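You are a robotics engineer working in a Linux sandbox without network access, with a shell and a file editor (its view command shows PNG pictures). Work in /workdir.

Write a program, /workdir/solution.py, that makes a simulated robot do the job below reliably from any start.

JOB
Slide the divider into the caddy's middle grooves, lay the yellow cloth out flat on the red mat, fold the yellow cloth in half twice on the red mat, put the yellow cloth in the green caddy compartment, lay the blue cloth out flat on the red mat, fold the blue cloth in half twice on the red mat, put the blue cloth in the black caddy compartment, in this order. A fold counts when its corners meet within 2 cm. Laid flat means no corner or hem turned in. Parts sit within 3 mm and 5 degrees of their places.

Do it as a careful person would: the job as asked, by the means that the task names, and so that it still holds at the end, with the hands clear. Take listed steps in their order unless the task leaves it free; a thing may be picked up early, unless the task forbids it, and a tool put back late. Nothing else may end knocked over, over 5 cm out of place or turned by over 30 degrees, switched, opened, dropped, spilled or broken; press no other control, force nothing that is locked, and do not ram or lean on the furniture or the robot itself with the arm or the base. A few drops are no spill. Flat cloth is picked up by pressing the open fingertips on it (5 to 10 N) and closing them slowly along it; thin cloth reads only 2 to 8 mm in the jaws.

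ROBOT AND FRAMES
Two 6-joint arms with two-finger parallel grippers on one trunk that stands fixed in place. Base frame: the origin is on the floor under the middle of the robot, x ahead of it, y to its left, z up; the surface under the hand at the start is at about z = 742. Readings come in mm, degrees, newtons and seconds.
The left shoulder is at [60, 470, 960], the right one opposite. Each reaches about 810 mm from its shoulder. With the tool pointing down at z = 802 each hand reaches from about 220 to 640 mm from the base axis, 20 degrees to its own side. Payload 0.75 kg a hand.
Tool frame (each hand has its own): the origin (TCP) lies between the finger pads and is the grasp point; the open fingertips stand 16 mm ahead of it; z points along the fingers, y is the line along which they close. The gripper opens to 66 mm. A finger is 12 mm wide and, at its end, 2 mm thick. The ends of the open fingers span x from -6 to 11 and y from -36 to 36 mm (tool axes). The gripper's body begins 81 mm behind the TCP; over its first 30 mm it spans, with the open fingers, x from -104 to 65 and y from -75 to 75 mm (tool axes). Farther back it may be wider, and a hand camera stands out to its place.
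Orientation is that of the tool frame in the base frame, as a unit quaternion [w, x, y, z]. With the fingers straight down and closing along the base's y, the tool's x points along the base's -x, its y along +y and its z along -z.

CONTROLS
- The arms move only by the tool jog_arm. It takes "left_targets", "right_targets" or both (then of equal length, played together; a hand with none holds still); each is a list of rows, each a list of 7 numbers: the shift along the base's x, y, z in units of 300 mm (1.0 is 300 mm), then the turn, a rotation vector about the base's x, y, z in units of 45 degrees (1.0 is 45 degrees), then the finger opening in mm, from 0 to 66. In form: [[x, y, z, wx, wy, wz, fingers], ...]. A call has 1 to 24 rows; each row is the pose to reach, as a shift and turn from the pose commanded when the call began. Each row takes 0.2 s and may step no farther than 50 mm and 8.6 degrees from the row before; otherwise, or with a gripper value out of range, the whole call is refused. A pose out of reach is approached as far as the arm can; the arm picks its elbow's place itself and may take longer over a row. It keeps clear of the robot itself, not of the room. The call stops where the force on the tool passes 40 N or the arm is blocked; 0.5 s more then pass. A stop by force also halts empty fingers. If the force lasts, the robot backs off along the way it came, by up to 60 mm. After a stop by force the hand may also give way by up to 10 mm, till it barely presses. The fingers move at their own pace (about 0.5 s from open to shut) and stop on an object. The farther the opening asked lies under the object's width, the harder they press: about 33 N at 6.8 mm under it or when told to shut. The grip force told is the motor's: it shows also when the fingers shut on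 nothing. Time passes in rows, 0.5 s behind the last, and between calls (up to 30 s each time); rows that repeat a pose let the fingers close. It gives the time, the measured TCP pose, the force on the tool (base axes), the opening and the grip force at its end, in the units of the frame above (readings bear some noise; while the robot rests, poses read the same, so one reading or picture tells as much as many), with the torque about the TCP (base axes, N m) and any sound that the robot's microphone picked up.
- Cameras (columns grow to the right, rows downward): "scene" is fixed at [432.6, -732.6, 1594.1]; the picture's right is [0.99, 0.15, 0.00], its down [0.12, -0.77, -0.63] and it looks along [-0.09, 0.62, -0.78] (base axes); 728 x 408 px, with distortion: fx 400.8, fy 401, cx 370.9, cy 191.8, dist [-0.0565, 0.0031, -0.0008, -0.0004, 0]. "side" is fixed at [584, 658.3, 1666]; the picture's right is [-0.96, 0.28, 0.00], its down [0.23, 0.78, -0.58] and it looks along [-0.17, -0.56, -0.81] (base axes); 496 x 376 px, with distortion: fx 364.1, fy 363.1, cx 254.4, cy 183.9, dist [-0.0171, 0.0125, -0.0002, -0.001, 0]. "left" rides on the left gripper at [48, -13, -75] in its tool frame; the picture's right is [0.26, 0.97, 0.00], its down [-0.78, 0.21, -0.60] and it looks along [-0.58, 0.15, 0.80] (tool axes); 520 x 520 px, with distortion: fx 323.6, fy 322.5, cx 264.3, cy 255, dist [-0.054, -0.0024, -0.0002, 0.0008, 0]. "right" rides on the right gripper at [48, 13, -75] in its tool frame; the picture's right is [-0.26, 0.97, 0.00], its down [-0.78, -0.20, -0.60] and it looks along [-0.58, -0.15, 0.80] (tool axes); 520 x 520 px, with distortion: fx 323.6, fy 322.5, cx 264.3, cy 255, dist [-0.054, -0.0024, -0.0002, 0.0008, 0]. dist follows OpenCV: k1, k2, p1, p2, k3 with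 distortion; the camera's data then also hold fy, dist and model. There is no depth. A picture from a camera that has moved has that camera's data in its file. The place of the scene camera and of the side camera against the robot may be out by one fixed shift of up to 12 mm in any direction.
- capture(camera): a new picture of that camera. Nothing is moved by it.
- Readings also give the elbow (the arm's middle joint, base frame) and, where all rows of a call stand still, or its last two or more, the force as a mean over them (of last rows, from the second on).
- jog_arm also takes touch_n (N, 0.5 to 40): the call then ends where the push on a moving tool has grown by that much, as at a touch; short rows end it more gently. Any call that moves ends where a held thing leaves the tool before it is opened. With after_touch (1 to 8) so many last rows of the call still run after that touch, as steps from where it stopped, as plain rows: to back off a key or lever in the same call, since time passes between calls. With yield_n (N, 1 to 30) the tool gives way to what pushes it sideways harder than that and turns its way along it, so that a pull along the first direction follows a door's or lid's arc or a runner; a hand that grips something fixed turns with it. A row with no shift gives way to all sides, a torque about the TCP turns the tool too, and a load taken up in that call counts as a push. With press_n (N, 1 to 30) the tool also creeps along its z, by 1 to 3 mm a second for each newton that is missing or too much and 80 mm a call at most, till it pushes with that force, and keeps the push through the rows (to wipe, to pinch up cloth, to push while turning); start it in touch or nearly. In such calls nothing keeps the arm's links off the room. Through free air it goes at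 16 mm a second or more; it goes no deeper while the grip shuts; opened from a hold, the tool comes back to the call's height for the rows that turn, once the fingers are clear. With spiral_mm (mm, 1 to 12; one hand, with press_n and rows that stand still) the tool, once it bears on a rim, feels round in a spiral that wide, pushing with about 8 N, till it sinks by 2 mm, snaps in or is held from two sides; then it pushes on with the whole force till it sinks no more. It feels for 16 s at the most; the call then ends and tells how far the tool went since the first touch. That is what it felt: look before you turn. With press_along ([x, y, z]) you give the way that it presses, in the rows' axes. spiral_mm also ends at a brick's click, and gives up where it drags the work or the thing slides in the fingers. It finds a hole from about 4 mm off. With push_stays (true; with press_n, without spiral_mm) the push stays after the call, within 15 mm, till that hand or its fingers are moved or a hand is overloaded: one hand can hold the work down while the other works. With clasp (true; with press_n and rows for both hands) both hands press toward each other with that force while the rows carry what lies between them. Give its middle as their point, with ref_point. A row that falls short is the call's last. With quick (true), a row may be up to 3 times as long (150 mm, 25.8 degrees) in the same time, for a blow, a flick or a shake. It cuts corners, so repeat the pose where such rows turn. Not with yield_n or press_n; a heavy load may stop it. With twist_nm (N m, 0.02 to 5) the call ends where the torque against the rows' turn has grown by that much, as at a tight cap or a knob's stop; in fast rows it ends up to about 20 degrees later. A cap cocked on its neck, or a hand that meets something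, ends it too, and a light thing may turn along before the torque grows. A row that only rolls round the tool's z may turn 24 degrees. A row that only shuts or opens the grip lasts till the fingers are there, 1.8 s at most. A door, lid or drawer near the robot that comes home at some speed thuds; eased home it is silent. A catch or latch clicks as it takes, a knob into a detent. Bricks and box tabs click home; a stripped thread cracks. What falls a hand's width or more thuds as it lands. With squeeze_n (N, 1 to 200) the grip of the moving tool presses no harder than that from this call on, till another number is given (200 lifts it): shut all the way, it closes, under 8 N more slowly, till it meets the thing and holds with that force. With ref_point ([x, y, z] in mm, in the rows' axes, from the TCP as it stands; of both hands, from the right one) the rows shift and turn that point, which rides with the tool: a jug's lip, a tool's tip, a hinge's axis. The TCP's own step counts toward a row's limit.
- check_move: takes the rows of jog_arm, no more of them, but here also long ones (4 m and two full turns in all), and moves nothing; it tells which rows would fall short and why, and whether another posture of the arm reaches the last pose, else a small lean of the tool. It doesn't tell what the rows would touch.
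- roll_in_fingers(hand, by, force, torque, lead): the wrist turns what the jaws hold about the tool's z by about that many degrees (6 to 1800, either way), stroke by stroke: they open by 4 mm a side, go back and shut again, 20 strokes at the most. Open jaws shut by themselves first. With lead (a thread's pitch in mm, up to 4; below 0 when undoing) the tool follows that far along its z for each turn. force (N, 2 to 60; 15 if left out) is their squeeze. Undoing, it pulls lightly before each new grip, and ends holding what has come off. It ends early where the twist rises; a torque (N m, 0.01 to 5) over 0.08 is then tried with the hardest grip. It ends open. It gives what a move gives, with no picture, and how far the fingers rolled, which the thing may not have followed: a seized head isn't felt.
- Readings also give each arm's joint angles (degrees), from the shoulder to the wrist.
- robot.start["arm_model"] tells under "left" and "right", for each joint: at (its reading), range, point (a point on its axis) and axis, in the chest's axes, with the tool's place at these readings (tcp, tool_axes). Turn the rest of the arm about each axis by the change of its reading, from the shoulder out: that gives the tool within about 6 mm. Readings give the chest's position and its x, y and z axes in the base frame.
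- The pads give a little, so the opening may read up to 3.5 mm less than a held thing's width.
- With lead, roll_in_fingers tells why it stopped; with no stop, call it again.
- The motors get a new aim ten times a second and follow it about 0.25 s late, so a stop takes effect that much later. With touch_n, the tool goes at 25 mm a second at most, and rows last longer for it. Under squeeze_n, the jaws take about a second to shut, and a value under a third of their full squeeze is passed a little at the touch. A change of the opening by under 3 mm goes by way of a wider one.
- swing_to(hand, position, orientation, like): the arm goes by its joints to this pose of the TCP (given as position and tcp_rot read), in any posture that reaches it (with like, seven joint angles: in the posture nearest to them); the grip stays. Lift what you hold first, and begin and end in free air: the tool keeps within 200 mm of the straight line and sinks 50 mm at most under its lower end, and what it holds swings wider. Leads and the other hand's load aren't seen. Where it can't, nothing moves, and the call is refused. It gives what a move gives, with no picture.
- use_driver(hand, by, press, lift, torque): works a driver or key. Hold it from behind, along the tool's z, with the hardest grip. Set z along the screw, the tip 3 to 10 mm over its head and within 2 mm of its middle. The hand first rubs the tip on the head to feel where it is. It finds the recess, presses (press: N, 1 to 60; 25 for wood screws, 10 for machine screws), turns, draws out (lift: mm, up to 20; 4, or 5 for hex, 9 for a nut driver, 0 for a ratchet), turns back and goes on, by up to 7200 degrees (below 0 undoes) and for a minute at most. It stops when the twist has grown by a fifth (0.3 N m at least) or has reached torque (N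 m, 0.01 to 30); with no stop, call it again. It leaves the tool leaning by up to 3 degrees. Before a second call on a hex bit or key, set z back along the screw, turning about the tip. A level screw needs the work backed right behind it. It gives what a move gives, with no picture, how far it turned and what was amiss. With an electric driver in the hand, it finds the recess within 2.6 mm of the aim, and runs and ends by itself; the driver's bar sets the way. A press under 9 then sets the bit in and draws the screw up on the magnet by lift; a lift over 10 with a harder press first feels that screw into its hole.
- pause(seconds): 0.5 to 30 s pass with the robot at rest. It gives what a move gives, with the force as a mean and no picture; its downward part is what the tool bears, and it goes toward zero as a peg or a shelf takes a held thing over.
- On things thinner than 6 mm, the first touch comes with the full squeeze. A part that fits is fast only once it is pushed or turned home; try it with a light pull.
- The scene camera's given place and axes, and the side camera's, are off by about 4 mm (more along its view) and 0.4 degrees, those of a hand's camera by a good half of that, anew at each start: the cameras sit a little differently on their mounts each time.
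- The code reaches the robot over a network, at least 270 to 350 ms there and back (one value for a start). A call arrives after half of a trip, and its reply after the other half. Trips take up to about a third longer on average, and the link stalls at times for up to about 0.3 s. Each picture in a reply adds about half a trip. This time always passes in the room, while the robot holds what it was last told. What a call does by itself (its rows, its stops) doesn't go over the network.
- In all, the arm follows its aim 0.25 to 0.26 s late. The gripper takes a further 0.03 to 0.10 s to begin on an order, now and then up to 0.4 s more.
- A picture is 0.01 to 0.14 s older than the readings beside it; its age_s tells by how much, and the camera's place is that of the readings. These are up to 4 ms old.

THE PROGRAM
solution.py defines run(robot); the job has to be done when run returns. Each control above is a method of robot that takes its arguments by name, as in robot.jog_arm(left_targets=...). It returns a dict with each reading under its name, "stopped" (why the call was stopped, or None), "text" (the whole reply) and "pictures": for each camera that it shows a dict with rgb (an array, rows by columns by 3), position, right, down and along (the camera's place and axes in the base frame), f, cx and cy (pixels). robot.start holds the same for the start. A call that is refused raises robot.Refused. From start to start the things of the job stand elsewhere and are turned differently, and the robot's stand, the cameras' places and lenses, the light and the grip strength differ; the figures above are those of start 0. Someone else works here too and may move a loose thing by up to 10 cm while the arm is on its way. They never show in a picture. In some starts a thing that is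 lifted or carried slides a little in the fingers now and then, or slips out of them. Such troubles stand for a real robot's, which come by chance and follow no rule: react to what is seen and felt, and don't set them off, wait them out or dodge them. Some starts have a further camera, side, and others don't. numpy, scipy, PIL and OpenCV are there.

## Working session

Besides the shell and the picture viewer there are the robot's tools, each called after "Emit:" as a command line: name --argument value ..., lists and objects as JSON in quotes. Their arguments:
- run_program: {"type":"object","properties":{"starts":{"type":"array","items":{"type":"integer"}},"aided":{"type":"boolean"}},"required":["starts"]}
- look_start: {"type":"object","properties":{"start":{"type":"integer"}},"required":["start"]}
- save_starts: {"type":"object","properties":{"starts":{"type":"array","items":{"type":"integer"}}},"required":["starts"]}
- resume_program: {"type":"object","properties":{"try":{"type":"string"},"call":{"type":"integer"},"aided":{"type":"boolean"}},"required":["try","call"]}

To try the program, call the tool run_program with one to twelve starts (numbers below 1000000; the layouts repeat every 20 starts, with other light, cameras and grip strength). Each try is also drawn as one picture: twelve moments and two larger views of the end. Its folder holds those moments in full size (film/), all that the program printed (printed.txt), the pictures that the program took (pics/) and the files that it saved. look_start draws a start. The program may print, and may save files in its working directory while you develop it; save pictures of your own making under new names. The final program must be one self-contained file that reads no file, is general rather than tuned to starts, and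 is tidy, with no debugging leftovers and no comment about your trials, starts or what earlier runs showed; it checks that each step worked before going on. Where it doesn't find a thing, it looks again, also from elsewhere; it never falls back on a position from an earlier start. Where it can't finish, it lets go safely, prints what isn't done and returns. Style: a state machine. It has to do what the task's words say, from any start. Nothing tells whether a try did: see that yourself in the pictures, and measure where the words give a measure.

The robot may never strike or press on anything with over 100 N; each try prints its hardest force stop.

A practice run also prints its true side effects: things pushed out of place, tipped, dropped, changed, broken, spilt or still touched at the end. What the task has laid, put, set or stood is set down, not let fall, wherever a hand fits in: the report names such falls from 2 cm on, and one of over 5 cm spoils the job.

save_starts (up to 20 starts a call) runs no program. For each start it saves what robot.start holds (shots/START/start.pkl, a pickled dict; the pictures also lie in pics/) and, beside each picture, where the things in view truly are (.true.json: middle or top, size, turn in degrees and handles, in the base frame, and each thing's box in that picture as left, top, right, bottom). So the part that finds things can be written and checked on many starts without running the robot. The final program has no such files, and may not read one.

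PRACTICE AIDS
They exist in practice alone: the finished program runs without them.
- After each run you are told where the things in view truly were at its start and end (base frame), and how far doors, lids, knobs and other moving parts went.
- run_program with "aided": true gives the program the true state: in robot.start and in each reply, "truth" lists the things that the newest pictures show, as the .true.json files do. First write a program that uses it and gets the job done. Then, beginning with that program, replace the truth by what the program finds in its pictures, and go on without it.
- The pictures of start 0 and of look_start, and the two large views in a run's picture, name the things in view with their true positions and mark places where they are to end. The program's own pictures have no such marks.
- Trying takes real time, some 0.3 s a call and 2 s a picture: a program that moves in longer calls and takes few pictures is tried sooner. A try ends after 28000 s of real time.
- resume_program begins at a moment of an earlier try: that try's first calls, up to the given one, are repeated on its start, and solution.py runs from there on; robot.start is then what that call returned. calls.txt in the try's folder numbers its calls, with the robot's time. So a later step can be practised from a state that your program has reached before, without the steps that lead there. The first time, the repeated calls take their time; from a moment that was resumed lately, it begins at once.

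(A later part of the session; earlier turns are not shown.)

```bash
cd /workdir && ls && ls src dev && wc -l src/*.py && cat dev/build.sh && cat dev/hook.py && cat dev/e17.py
```

```text
__pycache__
dev
pics
runs
shots
solution.py
src
start0
dev:
an1.py
an2.py
an3.py
an4.py
an5.py
an6.py
an7.py
base0.py
build.sh
cal.pkl
charts.py
charts2.py
cloth1.py
cloth2.py
common.py
corner_zoom.py
dv1.py
dv2.py
dv3.py
dv4.py
dv5.py
e1.py
e10.py
e11.py
e12.py
e13.py
e14.py
e15.py
e16.py
e17.py
e2.py
e3.py
e4.py
e5.py
e6.py
e7.py
e8.py
e9.py
ears.py
fake.py
fake_states.py
finger_left.npy
finger_right.npy
flat.py
flow.py
fm.py
fold1.py
fr1.py
hook.py
lib.py
lock
nb.py
pin1.py
pin2.py
show.py
src_v1
src_v2
src_v3
src_v4
src_v5
t1.py
t10.py
t2.py
t3.py
t4.py
t5.py
t6.py
t7.py
t8.py
t9.py
tails.py
tools.py
watch.py
zoom.py

src:
a_geometry.py
b_view.py
c_arm.py
d1_cloth_sight.py
d2_wood_sight.py
e1_handling.py
e2_machine.py
e3_divider_job.py
f_cloth_job.py
g_job.py
   83 src/a_geometry.py
  228 src/b_view.py
  334 src/c_arm.py
  168 src/d1_cloth_sight.py
  135 src/d2_wood_sight.py
  191 src/e1_handling.py
   20 src/e2_machine.py
  186 src/e3_divider_job.py
  541 src/f_cloth_job.py
   59 src/g_job.py
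 1945 total
#!/bin/bash
# build.sh [experiment.py ...]: concatenates src (and the hooks with an experiment) into solution.py
cd /workdir
if [ -n "$1" ]; then cat src/*.py dev/hook.py "$@" > solution.py; else cat src/*.py > solution.py; fi
python3 -m py_compile solution.py && date


# ---- development hooks
import pickle, time, traceback, os, json, glob, sys
np.set_printoptions(suppress=True, precision=1, linewidth=170)
STATE = ['start']
def stack_tag():
    names = []; f = sys._getframe(1)
    while f:
        names.append(f.f_code.co_name); f = f.f_back
    skip = {'stack_tag', 'call', 'jog', 'move', 'look', 'picture', '_logged_look', '_logged_jog', '_logged_move', 'wrapped', 'work', 'run', 'experiment', '<module>', '<listcomp>', '<dictcomp>', 'snap', 'see_mat', 'take_along_hem', 'lay_by_near_hem', 'slide_by_side', '_run'}
    names = names[:names.index('work')] if 'work' in names else names[:6]
    names = [n for n in names if n not in skip][::-1]
    return STATE[0] + ' ' + '.'.join(names[1:])
class Logged:
    def __init__(s, robot):
        s._r = robot; s.start = robot.start; s.Refused = robot.Refused; s.log = []; s.n = 0; s.t0 = time.time(); s.last = robot.start; s.tag = ''
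    def __getattr__(s, name):
        f = getattr(s._r, name)
        def call(**kw):
            t = time.time()
            rep = f(**kw); s.n += 1; tag = stack_tag() + s.tag
            if name == 'capture':
                s.log.append(('cap', kw['camera'], dict(rep, reading=s.last, tag=tag, n=s.n)))
            else:
                if 'clock' in rep: s.last = rep
                s.log.append((name, kw, dict(rep, tag=tag, n=s.n, real=time.time() - t)))
            return rep
        return call
def say(*more):
    with open('trace.txt', 'a') as f: print(*more, file=f)
_jog = Rig.jog
def _logged_jog(rig, rows, **k):
    before = rig.reading['clock']; out = _jog(rig, rows, **k); r = rig.reading
    say('#%d %s t=%.1f n%d' % (rig.robot.n, stack_tag(), r['clock'], len(list(rows.values())[0])), (r['stopped'] or '')[:80], 'REACH' if 'out of reach' in r['text'] else '',
        *['| %s tip%s aim%s yaw%.0f lean%s F%s o%.1f g%.0f' % (h[0], rig.pose(h).tip, rig.arms[h].true_of(rows[h][-1]).tip, rig.pose(h).yaw, rig.pose(h).lean.round(), np.array(r[h + '_contact_force']).round(), r[h + '_opening'], r[h + '_gripper_force']) for h in rows])
    return out
Rig.jog = _logged_jog
_move0 = Rig.move
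def _logged_move(rig, *a, **k):
    out = _move0(rig, *a, **k)
    if out: say('   MOVE', stack_tag(), out[:200])
    return out
Rig.move = _logged_move
_look = Rig.look
def _logged_look(self, camera, *a, **k):
    v = _look(self, camera, *a, **k)
    p = self.robot.log[-1][2]['pictures'][camera]
    p['raw'] = {k: p[k] for k in ('position', 'right', 'down', 'along')}
    p['position'] = v.position; p['right'], p['down'], p['along'] = v.axes; p['cast'] = v.cast
    return v
Rig.look = _logged_look
def snap(rig, cams, tag):
    rig.robot.tag = ' ' + tag
    for c in cams: rig.look(c)
    rig.robot.tag = ''
def start_number(robot):
    return int(os.getcwd().split('start')[-1].split('_')[0])
def checkpoint(rig, name, **extra):
    pickle.dump(dict(arms={h: a.__dict__ for h, a in rig.arms.items()}, fixed=rig.fixed, casts=rig.casts, n=rig.robot.n, **extra), open('cp_%s.pkl' % name, 'wb'))
def wrap_states(cls):
    for name in [n for n in cls.LIMITS if hasattr(cls, n)]:
        def make(name, f):
            def wrapped(self):
                STATE[0] = '%s:%s%d' % (getattr(self, 'colour', 'd')[0], name, self.visits[name])
                if self.rig.reading['clock'] > globals().get('CLOCK', 1e9) + (100 if re.search('fold|check|stow', name) else 0):
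                    say('== CLOCK'); self.visits[name] = 999; return name
                out = f(self); more = ''
                if name in ('inspect', 'check_once', 'check_twice', 'check_stowed') and self.chart is not None and self.chart.area > 3000:
                    q = Quad(self.chart)
                    more = '%dk %s m%.0f r%.0f' % (self.chart.area // 1000, q.sides.round().astype(int), q.missing.max(), q.ragged) + (' l%d@%d' % (q.lacks.max(), q.lacks.argmax()) if self.chart.area > 83000 else '')
                    if name != 'inspect':
                        fo = Folded(self.chart); more = '%.1fk %s b%s' % (self.chart.area / 1000, fo.sides.round().astype(int), np.round(fo.bulges).astype(int))
                    say('   corners', q.corners.round().tolist(), 'free %.2f' % q.free)
                say('==', STATE[0], '->', out, 't=%.0f real=%.0f' % (self.rig.reading['clock'], time.time() - self.rig.robot.t0), more, self.__dict__.pop('note', ''))
                return out
            return wrapped
        setattr(cls, name, make(name, getattr(cls, name)))
for _c in Machine.__subclasses__(): wrap_states(_c)
_cal = Rig.calibrate
def _logged_cal(rig, mat):
    _cal(rig, mat); say('calibrated', mat.origin, rig.arms['left'].errors, rig.arms['right'].errors, rig.fixed); checkpoint(rig, 'start', mat=mat.__dict__)
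Rig.calibrate = _logged_cal
_run = globals().get('run')
def run(robot):
    robot = Logged(robot)
    try:
        (globals().get('experiment') or _run)(robot)
    except Exception:
        traceback.print_exc(file=open('trace.txt', 'a')); print(traceback.format_exc()[-600:])
    finally:
        pickle.dump(robot.log, open('log.pkl', 'wb'))
_check = ClothJob.check_twice
def check_twice(self):
    out = _check(self); rig = self.rig
    if self.chart.area > 3000:
        tips = Folded(self.chart).tips
        rig.move({h: rig.arms[h].aiming(at(c - [25, 0], 748), -SIDE[h] * 80, 48, 215) for h, c in zip(HANDS, tips[:1:-1])}); snap(rig, HANDS, 'closeup')
    return out
ClothJob.check_twice = check_twice
_stowed = ClothJob.check_stowed
def check_stowed(self):
    out = _stowed(self); rig = self.rig
    rig.move({'right': rig.arms['right'].aiming(at(self.compartment + [30, -30], 750), 30, 15, 240)}); snap(rig, ['right'], 'closeup')
    if self.chart.area > 3000 and K % 2:
        pose = pinch_at(rig, 'right', self.chart.middle, toward(90), PINCH, z=Caddy.FLOOR + 4)
        if pose and not rig.move({'right': pose.but(by=100 * UP)}):
            pinch(rig, {'right': pose}, press=[14, 24][K // 2 % 2]); rig.move({'right': rig.pose('right').but(by=50 * UP)}); snap(rig, ['right', 'scene'], 'hard')
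            say('== hard', rig.opening('right')); let_go(rig, ['right'], PINCH, Caddy.FLOOR + 14)
    return 'done' if out == 'fetch' else out
ClothJob.check_stowed = check_stowed
_once = ClothJob.fold_once
COUNT = [0]
def fold_once(self):
    k = K + 5 * COUNT[0]; COUNT[0] += 1
    V.update(scoop=k % 3 == 2, strip=[10, 15, 6][k % 3], inset=[3, 6][k // 3 % 2]); self.note = (V['scoop'], V['strip'], V['inset'])
    return _once(self)
ClothJob.fold_once = fold_once
_flat = ClothJob.is_flat
def is_flat(self):
    return _flat(self) or self.last_was == 'pull' and self.chart.area > 86000 and Quad(self.chart).sides.min() > 288
ClothJob.is_flat = is_flat
_inspect = ClothJob.inspect
def inspect(self):
    self.last_was = self.last
    return _inspect(self)
ClothJob.inspect = inspect
_pinch = pinch
def pinch(rig, poses, shifts=None, press=7):
    out = _pinch(rig, poses, shifts, press)
    say('PINCH', STATE[0], out, [(h, rig.opening(h), rig.squeeze(h)) for h in poses])
    if re.search('twice|stow', STATE[0]): snap(rig, list(poses), 'shut')
    return out
_move = Rig.move
def wrapped(rig, ways, step=44.0, rest=0, **k):
    out = _move(rig, ways, step, rest, **k)
    if rest and re.search('twice|stow', STATE[0]): snap(rig, list(rig.fixed), 'hang')
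    return out
Rig.move = wrapped
def experiment(robot):
    global CLOCK, K; CLOCK = 680; K = start_number(robot) % 12
    if K >= 6: Job.STEPS = {k: Job.STEPS[k] for k in ('set_divider', 'stow_blue', 'stow_yellow')}
    _run(robot)
```

```bash
cd /workdir && cat src/f_cloth_job.py
```

```text
# ---------------------------------------------------------------- the work on one cloth

PINCH_TRIES = ((0.3, 7), (1.3, 10), (-1.0, 10))


def lookout(rig, mat, hand, x=10, y=205, z=1025, yaw=127):
    """A pose high on the hand's own side of the mat, its camera looking inward."""
    side = SIDE[hand]
    return rig.arms[hand].leaning(at(mat.world([x, y * side]), z), mat.yaw - yaw * side, grip=OPEN)


class ClothJob(Machine):
    FIRST = "inspect"
    LIMITS = dict(inspect=70, search=5, fetch=5, take_any=16, draw_out=30, take_tail=44, comb=16, take_neighbour=24, smooth=18,
                  unroll=18, pull=18, free_corner=18, fold_once=8, check_once=8, bare_hem=14, take_hem=16, fold_twice=8,
                  check_twice=12, peel=8, stow=6, check_stowed=4)
    PACKET = np.array([376.0, -25.0])

    def __init__(self, rig, mat, caddy, colour, side):
        self.rig, self.mat, self.caddy, self.colour, self.side = rig, mat, caddy, colour, side
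        self.views, self.chart = [], None
        self.missed = []
        self.holder, self.last, self.smoothed, self.slid, self.freed, self.bared = None, None, 0, 0, 0, 0
        self.cornered, self.drawn, self.combed, self.crease = False, 0, False, None
        self.lies = {}
        self.lane = mat.origin[1] / 2

    @property
    def compartment(self):
        return self.caddy.world([self.side * Caddy.COMPARTMENT, 0])

    # -- looking

    def see(self, poses, fixed=False):
        for hand in poses:
            self.rig.untangle(hand)
        self.rig.move(poses)
        self.views = [self.rig.look(hand, self.mat) for hand in poses]
        self.views += [self.rig.look(camera) for camera in self.rig.fixed if fixed]
        self.chart = Chart(self.mat, self.colour, self.views)
        return self.chart.area > 3000

    def see_mat(self):
        return self.see({hand: lookout(self.rig, self.mat, hand) for hand in HANDS})

    def see_packet(self):
        place = Frame(self.PACKET, self.mat.yaw)
        return self.see({hand: lookout(self.rig, place, hand, 0, 150, 930, 90) for hand in HANDS})

    def is_on_mat(self):
        return (np.abs(self.mat.local(self.chart.outline()[0])) < MAT_HALF + 3).all()

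    def is_spread(self):
        """Whether the cloth lies flat on the mat, the tips of its corners apart."""
        quad = Quad(self.chart)
        return (self.is_on_mat() and quad.free > 0.85 and quad.sides.min() > CLOTH - 8
                and self.chart.area > 0.975 * CLOTH ** 2 and quad.missing.max() < 20 and quad.wavy < 8)

    def best_corner(self, hand, cost, reach=38):
        def total(corner):
            return corner.doubt + cost(corner) + 1.5 * sum(length(corner.tip - tip) < 25 for tip in self.missed)

        corners = [corner for corner in self.chart.corners(reach)
                   if corner_pinch(self.rig, hand, corner, corner.inward, OPEN, 0) is not None]
        return min(corners, key=total, default=None)

    def near_corners(self):
        """The two ends of the hem nearest to the robot, if the cloth lies mostly open."""
        if self.chart.area < 0.56 * CLOTH ** 2:
            return None
        corners = self.chart.corners()
        ends = {hand: min(corners, key=lambda corner: length(corner.tip - spot) + 4 * corner.doubt)
                for hand, spot in zip(HANDS, Quad(self.chart).corners)}
        return ends if 200 < length(ends["left"].tip - ends["right"].tip) < CLOTH + 35 else None

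    # -- taking hold

    def take(self, corners, closings, opening, turn_by, depth):
        """Pinch corners, aiming again from just above them. Gives whether all are held."""
        rig, hands = self.rig, list(corners)

        def aim(hand, attempt):
            corner = corners[hand]
            closing = closings[hand] if attempt < 2 else left_of(closings[hand]) + closings[hand]
            pose = corner_pinch(rig, hand, corner, closing, opening, turn_by, depth + 5 * attempt)
            if pose and length(pose.lean) > 8:
                return corner_pinch(rig, hand, corner, closing, opening, turn_by, depth + 5 * attempt + 4) or pose
            return pose

        def spaced(poses):
            return apart(rig, poses) if len(poses) > 1 else poses

        for attempt, (tilt, press) in enumerate(PINCH_TRIES):
            aims = {hand: aim(hand, attempt) for hand in corners}
            if None in aims.values() or rig.move({hand: viewing(pose) for hand, pose in spaced(aims).items()}):
                break
            closer = Chart(self.mat, self.colour, self.views + [rig.look(hand, self.mat) for hand in corners])
            if closer.area < 3000:
                break
            for hand, corner in corners.items():
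                again = min(closer.corners(corner.reach), default=corner,
                            key=lambda other: length(other.tip - corner.tip) + 4 * other.doubt)
                corners[hand] = again if length(again.tip - corner.tip) < (40 if attempt else 25) else corner
            if any(np.linalg.norm(closer.outline()[0] - corner.tip, axis=1).min() > 15 for corner in corners.values()):
                break
            aims = spaced({hand: aim(hand, attempt) or pose for hand, pose in aims.items()})
            self.lies.update({hand: heading(corner.inward) - aims[hand].yaw for hand, corner in corners.items()})
            if pinch(rig, {hand: tilted(pose, toward(rig.arms[hand].radial(pose.tip)), tilt)
                           for hand, pose in aims.items()}, press=press):
                self.missed = []
                return True
            corners = {hand: corner for hand, corner in corners.items() if not rig.holds(hand)}
            unpinch(rig, dict.fromkeys(corners, np.zeros(2)), opening)
        self.missed += [corner.tip for corner in corners.values()]
        let_go(rig, [hand for hand in hands if rig.holds(hand)], opening)
        return False

    def take_along_hem(self, hand, corner, opening, turn_by, depth):
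        longer = max(corner.runs, key=lambda end: length(end - corner.tip))
        return self.take({hand: corner}, {hand: unit(longer - corner.tip)}, opening, turn_by, depth)

    def start_again(self):
        let_go(self.rig, [hand for hand in HANDS if self.rig.arms[hand].grip == 0], OPEN, MAT_Z + 18)
        return "inspect"

    def held_gap(self):
        return length(self.rig.pose("left").tip - self.rig.pose("right").tip)

    # -- states

    def inspect(self):
        if not (self.see_mat() and self.is_on_mat()):
            self.views += [self.rig.look(camera) for camera in self.rig.fixed]
            rough = Chart(self.mat, self.colour, self.views)
            x, y = self.mat.local(rough.middle) if rough.area > 3000 else (30, 320)
            self.chart = rough
            if y > 150:
                self.see({"left": lookout(self.rig, self.mat, "left", x - 20, y + 60, 1025, 90)}, fixed=True)
            if self.chart.area < 3000:
                return "search"
        last, self.last, share = self.last, None, self.chart.area / CLOTH ** 2
        if self.is_spread():
            return "free_corner" if Quad(self.chart).lacks.max() > 70 and self.freed < 3 else "fold_once"
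        if last == "smooth" and share > 0.7:
            return "unroll"
        if last in ("unroll", "free_corner") and share > 0.88:
            return "pull"
        if last == "pull" and share > 0.93 and self.slid < 2:
            return "unroll"
        return "smooth" if self.smoothed < 4 and self.near_corners() else "take_any"

    def search(self):
        """Look for the cloth farther off, on both sides."""
        rig = self.rig
        x, y = 90 * toward(135 * self.visits["search"]) + [0, 340]
        if self.see({"left": lookout(rig, self.mat, "left", x, y, 1060, 70)}, fixed=True):
            return "fetch"
        caddy, self.views = see_caddy(rig, self.mat, self.caddy, self.visits["search"] - 1)
        self.caddy = caddy or self.caddy
        self.chart = Chart(self.caddy, self.colour, self.views, Caddy.FLOOR + 3)
        return "fetch" if self.chart.area > 3000 else "inspect"

    def fetch(self):
        """Pinch the cloth wherever there is room for the fingers, and bring it to the middle of the mat."""
        rig, chart = self.rig, self.chart
        spots = chart.mat.world(np.argwhere(chart.mask) + chart.LOW)
        local = np.abs(self.caddy.local(spots))
        room = np.minimum(np.abs((Caddy.HALF - local).min(axis=1)), np.where(local[:, 1] < 140, local[:, 0], 99))
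        depth = ndimage.distance_transform_edt(chart.mask)[chart.mask]
        spot = spots[np.argmax(np.minimum(depth, 45) - 3 * np.maximum(45 - room, 0) - spots[:, 0] / 50)]
        hand = "left" if self.mat.local(spot)[1] > 0 else "right"
        pose = pinch_at(rig, hand, spot, toward(rig.arms[hand].radial(spot) + 90), PINCH + 8, z=Caddy.FLOOR + 4)
        if pose and not rig.move({hand: pose.but(by=120 * UP)}) and pinch(rig, {hand: pose}, press=9):
            far, near = self.mat.world([20, -SIDE[hand] * 20]), self.mat.world([-60, SIDE[hand] * 70])
            rig.move({hand: [Pose(at(xy, z), pose.yaw, grip=0) for xy, z in
                             ((spot, 1080), (far, 1080), (far, 950), (near, 790))]}, step=36)
        return self.start_again()

    def take_any(self):
        """Take the corner that looks most like a true one, lying flat."""
        self.holder = "left" if self.mat.local(self.chart.middle)[1] > 30 else "right"

        points = self.chart.outline()[0]

        def cost(corner):
            """A point with the whole diagonal behind it is a true corner, whatever its shape."""
            sure = np.linalg.norm(points - corner.tip, axis=1).max() > 1.2 * CLOTH
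            hem = min(max(length(end - corner.tip) for end in corner.runs), 100)
            return length(corner.tip - self.mat.origin) / 200 - hem / 100 - sure * (0.8 * corner.doubt + 1)

        corner = self.best_corner(self.holder, cost, 17)
        if corner is None:
            return "fetch"
        self.smoothed, self.drawn, self.cornered = 0, 0, False
        self.note = (self.mat.local(corner.tip).round().tolist(), round(corner.doubt, 1))
        turn_by = wrap(heading(np.subtract(*self.trail())) - heading(corner.inward))
        return "draw_out" if self.take_along_hem(self.holder, corner, PINCH, turn_by, 12) else "inspect"

    def trail(self):
        """Where the holding hand begins and ends when it draws the cloth out."""
        side, y = SIDE[self.holder], 0.6 * self.mat.origin[1]
        return np.array([265, y - side * 170]), np.array([620, y + side * 130])

    def draw_out(self):
        """Let the cloth hang from one hand and draw it over the mat, so that a corner trails behind."""
        rig, hand, (start, end) = self.rig, self.holder, self.trail()
        now, radial = rig.pose(hand), rig.arms[hand].radial((start + end) / 2)
        yaw = heading(start - end) - self.lies[hand] + (0, 30, -30)[self.drawn % 3]
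        yaw = radial + np.clip(wrap(yaw - radial), -140, 140)
        hang = 400 if self.cornered or self.drawn % 2 == 0 else 300
        here = now.tip[:2]
        way = [Pose(at(here, 980), now.yaw, grip=0), Pose(at((here + start) / 2, 1215), yaw, grip=0),
               Pose(at(start, 1215), yaw, grip=0)]
        fall = [Pose(at(start + share * (end - start), MAT_Z + height), yaw, grip=0)
                for share, height in ((0.1, hang + 18), (0.75, 0.6 * hang), (1, 108))]
        self.drawn, self.combed = self.drawn + 1, False
        ways = {hand: way, OTHER[hand]: rig.way_aside(OTHER[hand])[1:] if rig.pose(OTHER[hand]).tip[2] > 880 else
                rig.way_aside(OTHER[hand])}
        if rig.move(ways, rest=3) or rig.move({hand: fall}, step=32) or not rig.holds(hand):
            return self.start_again()
        return "take_tail"

    def tail(self):
        """The point of the cloth that lies farthest from the holding hand, and the way to it."""
        points, anchor = self.chart.outline()[0], self.rig.pose(self.holder).tip[:2]
        end = points[np.linalg.norm(points - anchor, axis=1).argmax()]
        return end, end - anchor

    def take_tail(self):
        """Take the trailing corner if it lies flat. Held by two opposite corners, the cloth is laid as a triangle."""
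        rig, hand, anchor = self.rig, OTHER[self.holder], self.rig.pose(self.holder).tip[:2]
        spot = np.array([0.62, 0.38]) @ self.trail()

        def cost(corner):
            hem = min(length(run - corner.tip) for run in corner.runs)
            return (length(self.tail()[1]) - length(corner.tip - anchor)) / 15 + max(70 - hem, 0) / 30

        for distance in (350, 300):
            if not self.see({hand: rig.arms[hand].aiming(at(spot, MAT_Z), -SIDE[hand] * 130, 8, distance)}, fixed=True):
                return self.start_again()
            spot = self.tail()[0]
            if self.views[0].inside(self.views[0].project(at(spot, MAT_Z)), 45).all():
                break
        corner, farthest = self.best_corner(hand, cost), length(self.tail()[1])
        self.note = corner and (round(corner.doubt, 1), round(cost(corner), 1), round(farthest))
        poor = corner is None or corner.doubt + cost(corner) > 2.7 + 0.4 * self.drawn or len(self.missed) > 1
        if (poor or farthest < 295) and not self.combed and not self.missed:
            return "comb"
        if poor:
            self.missed = []
            return "draw_out" if self.drawn < 3 else self.start_again()
        nearer = min(corner.edges, key=lambda edge: edge[0])
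        if not self.take({hand: corner}, {hand: nearer}, PINCH, -SIDE[hand] * 100, 14):
            return "take_tail"
        opposite = farthest > (270 if self.cornered else 295)
        if opposite and not lay(rig, np.array([282, self.mat.origin[1] + 20]), 90, self.held_gap() + 10, 205, 320):
            return self.start_again()
        let_go(rig, [self.holder], OPEN, MAT_Z + (4 if opposite else 20))
        self.holder, self.cornered, self.drawn = hand, True, 0
        return "take_neighbour" if opposite else "draw_out"

    def comb(self):
        """Stroke the tail outward, which turns a corner that lies folded on top of it back out."""
        hand, (end, way) = OTHER[self.holder], self.tail()
        self.combed = True
        sweep(self.rig, {hand: end - 55 * unit(way)}, {hand: min(105, (end[0] - 275) / max(-unit(way)[0], 0.1) + 55) * unit(way)})
        return "take_tail" if self.rig.holds(self.holder) else self.start_again()

    def take_neighbour(self):
        """Take the trailing tip, which is a corner next to the held one, and lay the cloth open."""
        hand, anchor = OTHER[self.holder], self.rig.pose(self.holder).tip[:2]
        if not self.see({hand: lookout(self.rig, self.mat, hand, 30, 130, 1010, 110)}, fixed=True):
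            return self.start_again()

        def outer_hem(corner):
            return max(corner.runs, key=lambda end: unit(end - corner.tip) @ unit(corner.tip - anchor)) - corner.tip

        def cost(corner):
            fits = corner.tip[0] - anchor[0] > 150 and 200 < length(corner.tip - anchor) < CLOTH + 10
            return (length(outer_hem(corner)) < 90) * 0.7 + (not fits) * 9 - (corner.tip[0] - anchor[0] - 200) / 100

        corner = self.best_corner(hand, cost)
        if corner is None or corner.doubt + cost(corner) > 5 or len(self.missed) > 2:
            self.missed = []
            return "draw_out"
        turn_by = wrap(90 - heading(SIDE[hand] * (corner.tip - anchor)))
        if not (self.take({hand: corner}, {hand: unit(outer_hem(corner))}, PINCH, turn_by, 14)
                if length(outer_hem(corner)) >= 90 else self.take_along_hem(hand, corner, PINCH, turn_by, 14)):
            return "take_neighbour"
        return self.lay_open()

    def lay_open(self):
        span = np.clip(self.held_gap(), CLOTH - 2 * PINCH + 20, CLOTH - 24)
        lay(self.rig, np.array([598, self.lane]), 90, span, 255, -345)
        self.smoothed = 0
        return self.start_again()

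    def smooth(self):
        """Lift the cloth by its near hem and draw it flat."""
        corners = self.near_corners()
        hem = corners["left"].tip - corners["right"].tip
        self.smoothed += 1
        if not self.take(corners, dict.fromkeys(HANDS, left_of(unit(hem))), PINCH, wrap(90 - heading(hem)), 12):
            return "inspect"
        if not lay(self.rig, np.array([284, self.lane]), 90, self.held_gap() + 6, 240, 330):
            return self.start_again()
        let_go(self.rig, HANDS, PINCH + 12)
        self.last, self.slid, self.freed = "smooth", 0, 0
        return "inspect"

    def shortfall(self):
        """By how much the cloth is shorter than it should be from its near hem to its far one."""
        quad = Quad(self.chart)
        lines = np.linspace(quad.corners[0], quad.corners[1], 31)[1:-1]
        steps = np.arange(-40, 360)[:, None] * unit(quad.middles[2] - quad.middles[0])
        return CLOTH - min(self.chart.covers(start + steps).sum() for start in lines[1:-1])

    def slide_by_side(self, side, distance):
        """Slide the cloth by two of its corners, outward over the side between them."""
        shape = Folded(self.chart)
        outward = -shape.inwards[side]
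        along = left_of(outward)
        ends = [(shape.tips[side] + 22 * along - 15 * outward, distance * outward - 8 * along),
                (shape.tips[(side + 1) % 4] - 22 * along - 15 * outward, distance * outward + 8 * along)]
        ends.sort(key=lambda end: -end[0][1])
        sweep(self.rig, *({hand: end[k] for hand, end in zip(HANDS, ends)} for k in (0, 1)))

    def unroll(self):
        """Slide the cloth away from its tucked hem, which clings to the mat and rolls out."""
        room = 640 - self.chart.outline()[0][:, 0].max()
        self.slide_by_side(2, max(min(2 * self.shortfall() + 10, room), 20))
        self.last, self.slid = "unroll", self.slid + 1
        return "inspect"

    def pull(self):
        """Slide the cloth back, which draws the last wrinkles out."""
        reaches = self.chart.outline()[0][:, 0]
        wanted = max(2 * self.shortfall() + 10, reaches.max() - self.mat.origin[0] - MAT_HALF[0] + 30)
        self.slide_by_side(0, max(min(wanted, reaches.min() - 265), 20))
        self.last = "pull"
        return "inspect"

    def free_corner(self):
        """Lift a corner whose tip is turned under, so that it springs out, and lay it down trailing."""
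        rig, quad = self.rig, Quad(self.chart)
        self.last, self.freed = "free_corner", self.freed + 1
        worst = quad.lacks.argmax()
        hand, inward = "right" if worst in (1, 2) else "left", unit(self.chart.middle - quad.corners[worst])
        closings = (left_of(inward), inward) if V['across'] == (self.freed % 2 == 1) else (inward, left_of(inward))
        poses = [pinch_at(rig, hand, quad.corners[worst] + 52 * inward, closing, PINCH - 4) for closing in closings]
        pose = min(filter(None, poses), key=lambda pose: length(pose.lean) // 15, default=None)
        self.note = (int(worst), pose and ('along' if abs(pose.matrix[:2, 1] @ inward) > 0.7 else 'across'))
        if pose is None or rig.move({hand: pose.but(by=80 * UP)}):
            return "inspect"
        if pinch(rig, {hand: pose}):
            now = rig.pose(hand)
            rig.move({hand: [now.but(by=at(shift * inward, height)) for shift, height in
                             ((-8, 45), (-8, 45), (-4, 26), (18, 6), (24, 0))]}, step=12)
        unpinch(rig, {hand: -26 * inward * rig.holds(hand)}, PINCH)
        return "inspect"

    def look_closer(self, poses):
        """Look from just above some pinches. Gives whether the cloth still lies as before."""
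        rig = self.rig
        if rig.move({hand: [pose.but(by=at((0, SIDE[hand] * max(0, 130 - SIDE[hand] * pose.tip[1]) * (len(poses) - 1)), 150)),
                            pose.but(by=100 * UP)] for hand, pose in poses.items()}):
            return False
        views = [rig.look(hand, self.mat) for hand in poses]
        stayed = not Chart(self.mat, self.colour, views).has_left(self.chart)
        self.views += views
        self.chart = Chart(self.mat, self.colour, self.views)
        return stayed and self.chart.area > 3000

    def pinch_surely(self, poses):
        """Pinch, and pinch again with a hand that has missed. Gives whether all hold."""
        rig = self.rig
        for tilt, press in PINCH_TRIES:
            empty = {hand: tilted(pose, toward(rig.arms[hand].radial(pose.tip)), tilt)
                     for hand, pose in poses.items() if not rig.holds(hand)}
            if pinch(rig, empty, press=press):
                return True
            unpinch(rig, {hand: np.zeros(2) for hand in empty if not rig.holds(hand)}, PINCH)
        return False

    def fold_once(self):
        """Lift the cloth by the ends of its middle line, and lay the hanging halves down together."""
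        rig = self.rig

        def aim():
            _, right, _, left = Quad(self.chart).middles
            inward = unit(left - right)
            poses = {hand: line_pinch(rig, hand, end + 1.5 * left_of(inward) - 12 * SIDE[hand] * inward, -SIDE[hand] * inward)
                     for hand, end in zip(HANDS, (left, right))}
            return None if None in poses.values() else poses

        poses = aim()
        if poses is None:
            self.last = "unroll"
            return "pull"
        if not (self.look_closer(poses) and self.pinch_surely(aim() or poses)
                and lay(rig, np.array([430, 80]), 0, self.held_gap() + 18, 124, 185, 20)):
            return self.start_again()
        let_go(rig, HANDS, 22, MAT_Z + 11, (0, 14))
        self.bared = 0
        return "check_once"

    def check_once(self):
        if not self.see_mat():
            return "inspect"
        shape = Folded(self.chart)
        self.note = [Folded(Chart(self.mat, self.colour, [view])).sides[::2].round().tolist() for view in self.views]
        if shape.sides[::2].max() > 200 or shape.sides[1::2].min() < 250:
            return "inspect"
        return "bare_hem" if shape.sides[::2].max() < 165 and shape.sides[1::2].min() > 280 else "peel"

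    def hem(self):
        """The middle of the halved cloth's open side, and the way from there to the middle of its crease."""
        _, hem, _, crease = Folded(self.chart).middles
        return hem, unit(crease - hem)

    def bare_hem(self):
        """Slide the middle of the upper hem back a little, so that the lower one can be pinched."""
        hem, inward = self.hem()
        self.crease = Folded(self.chart).middles[3]
        self.bared += 1
        sweep(self.rig, {"right": hem + (6 + 10 * self.bared) * inward}, {"right": V['bare'] * inward})
        return "take_hem"

    def take_hem(self):
        """Pinch the lower hem and lift it a little, to see that no cloth stays on the mat under it."""
        rig = self.rig

        def aim():
            hem, inward = self.hem()
            return line_pinch(rig, "right", hem + V['inset'] * inward, inward)

        pose = aim()
        if pose is None or not self.look_closer({"right": pose}):
            return "check_once"
        pose, (hem, inward) = aim() or pose, self.hem()
        if self.pinch_surely({"right": pose}):
            now = rig.pose("right")
            rig.move({"right": now.but(lean=24 * inward).with_tip_at(at(now.tip[:2] + V['push'] * inward, MAT_Z + 42))}, step=15)
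            under = hem + np.mgrid[10:28, -12:12].T.reshape(-1, 2) @ [inward, left_of(inward)]
            left = Chart(self.mat, self.colour, [rig.look("right")]).covers(under).mean()
            self.note = round(left, 2), rig.opening("right")
            if rig.holds("right") and left < 0.4:
                return "fold_twice"
            rig.move({"right": now}, step=15)
            unpinch(rig, {"right": np.zeros(2)}, PINCH)
        return "check_once" if self.bared < 3 else "peel"

    def fold_twice(self):
        """Lift the halved cloth by its crease too, and lay it down as before."""
        rig, held = self.rig, self.rig.pose("right")
        inward = unit(held.tip[:2] - self.crease)

        def aim():
            points = self.chart.outline()[0]
            edge = points[np.linalg.norm(points - self.crease, axis=1).argmin()]
            spot = self.crease + ((edge - self.crease) @ inward + V['crease']) * inward
            pose = line_pinch(rig, "left", spot, inward, camera_inside=True)
            return pose and {"left": apart(rig, {"left": pose, "right": held}, ["left"])["left"]}

        poses = aim()
        if poses is None or rig.move({"left": [poses["left"].but(by=at(-120 * inward, 140)), viewing(poses["left"])]}):
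            return self.start_again()
        self.chart = Chart(self.mat, self.colour, [rig.look("left", self.mat)])
        if not (self.chart.area > 3000 and self.pinch_surely(aim() or poses)
                and lay(rig, self.PACKET + [74, 0], 90, math.hypot(self.held_gap(), 0) + V['span'], 124, -175, 10, 1)):
            return self.start_again()
        let_go(rig, HANDS, 22, MAT_Z + 12, (14, 0))
        return "check_twice"

    def check_twice(self):
        if not self.see_packet():
            return "inspect"
        return "stow" if Folded(self.chart).sides.max() < 178 and self.chart.area < 27000 else "peel"

    def peel(self):
        """Turn the top corner of a badly folded cloth back, take the corner under it too, and lay the cloth open."""
        rig = self.rig
        self.see_mat()
        spot = Folded(self.chart).tips[1]
        corner = self.best_corner("left", lambda corner: length(corner.tip - spot) / 15)
        if corner is None or not self.take({"left": corner}, {"left": toward(0)}, PINCH, -130, 24):
            return "inspect"
        now, tip = rig.pose("left"), corner.tip + 180 * corner.inward
        yaw = rig.arms["left"].within_turn(tip, now.yaw - 130)
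        rig.move({"left": [Pose(at((now.tip[:2] + tip) / 2, MAT_Z + 105), (now.yaw + yaw) / 2, grip=0),
                           Pose(at(tip, MAT_Z + 85), yaw, -15 * corner.inward, 0)]}, step=30)
        self.holder, self.cornered, self.drawn, self.missed = "left", True, 0, []
        if not (rig.holds("left") and self.see({"right": rig.arms["right"].aiming(at(spot, MAT_Z), 90, 20, 300)})):
            return self.start_again()
        corner = self.best_corner("right", lambda corner: length(corner.tip - spot) / 25)
        self.note = corner and (round(corner.doubt, 1), round(length(corner.tip - spot)))
        if corner is None or corner.doubt + length(corner.tip - spot) / 25 > 5 or not self.take(
                {"right": corner}, {"right": toward(0)}, PINCH, 40, 24):
            return "draw_out"
        return self.lay_open()

    def stow(self):
        """Lift the packet by the middle of its last crease, and lay it into the compartment."""
        rig, shape = self.rig, Folded(self.chart)
        rig.park("left")
        self.caddy = see_caddy(rig, self.mat, self.caddy)[0] or self.caddy
        edge, inward, way = shape.middles[2], shape.inwards[2], toward(-90 + wrap(self.caddy.yaw, 180))
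        turn_by = wrap(heading(way) - heading(-inward))
        pose = edge_pinch(rig, "right", edge, inward, 36, 7, turn_by)
        if pose is None or rig.move({"right": viewing(pose)}):
            return "inspect"
        if Chart(self.mat, self.colour, [rig.look("right", self.mat)]).has_left(self.chart):
            return "check_twice"
        if not pinch(rig, {"right": pose}, {"right": inward * (pose.grip / 2 + 4)}):
            let_go(rig, ["right"], PINCH)
            return "check_twice"
        now = rig.pose("right")

        def station(along, height, tilt=0):
            tip = at(self.compartment + along * way, Caddy.FLOOR + height)
            return Pose(tip, now.yaw + turn_by, -tilt * way, 0).with_tip_at(tip)

        rig.move({"right": [now.but(by=at(inward * 25, 90), lean=(0, 0)), now.but(by=at(inward * 50, 190), lean=(0, 0)),
                            station(-120, 190)]}, step=34, rest=2)
        if rig.holds("right"):
            rig.move({"right": [station(-120, 145), station(-65, 122), station(0, 60, 10), station(40, 24, 20),
                                station(56, 14, 20)]}, step=22)
        let_go(rig, ["right"], 26, Caddy.FLOOR + 12 if rig.holds("right") else np.inf, 8 * way)
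        return "check_stowed"

    def check_stowed(self):
        rig = self.rig
        rig.move({"right": rig.pose("right").but(by=60 * UP, grip=OPEN)})
        rig.move({"right": rig.arms["right"].aiming(at(self.compartment - [0, 25], Caddy.FLOOR), 90, -2, 380)})
        self.views = [rig.look("right")]
        self.chart = Chart(self.caddy, self.colour, self.views, Caddy.FLOOR + 4)
        if self.chart.area < 3000:
            return "inspect"
        return "done" if Folded(self.chart).sides.max() < 175 and self.chart.area > 17000 else "fetch"
```

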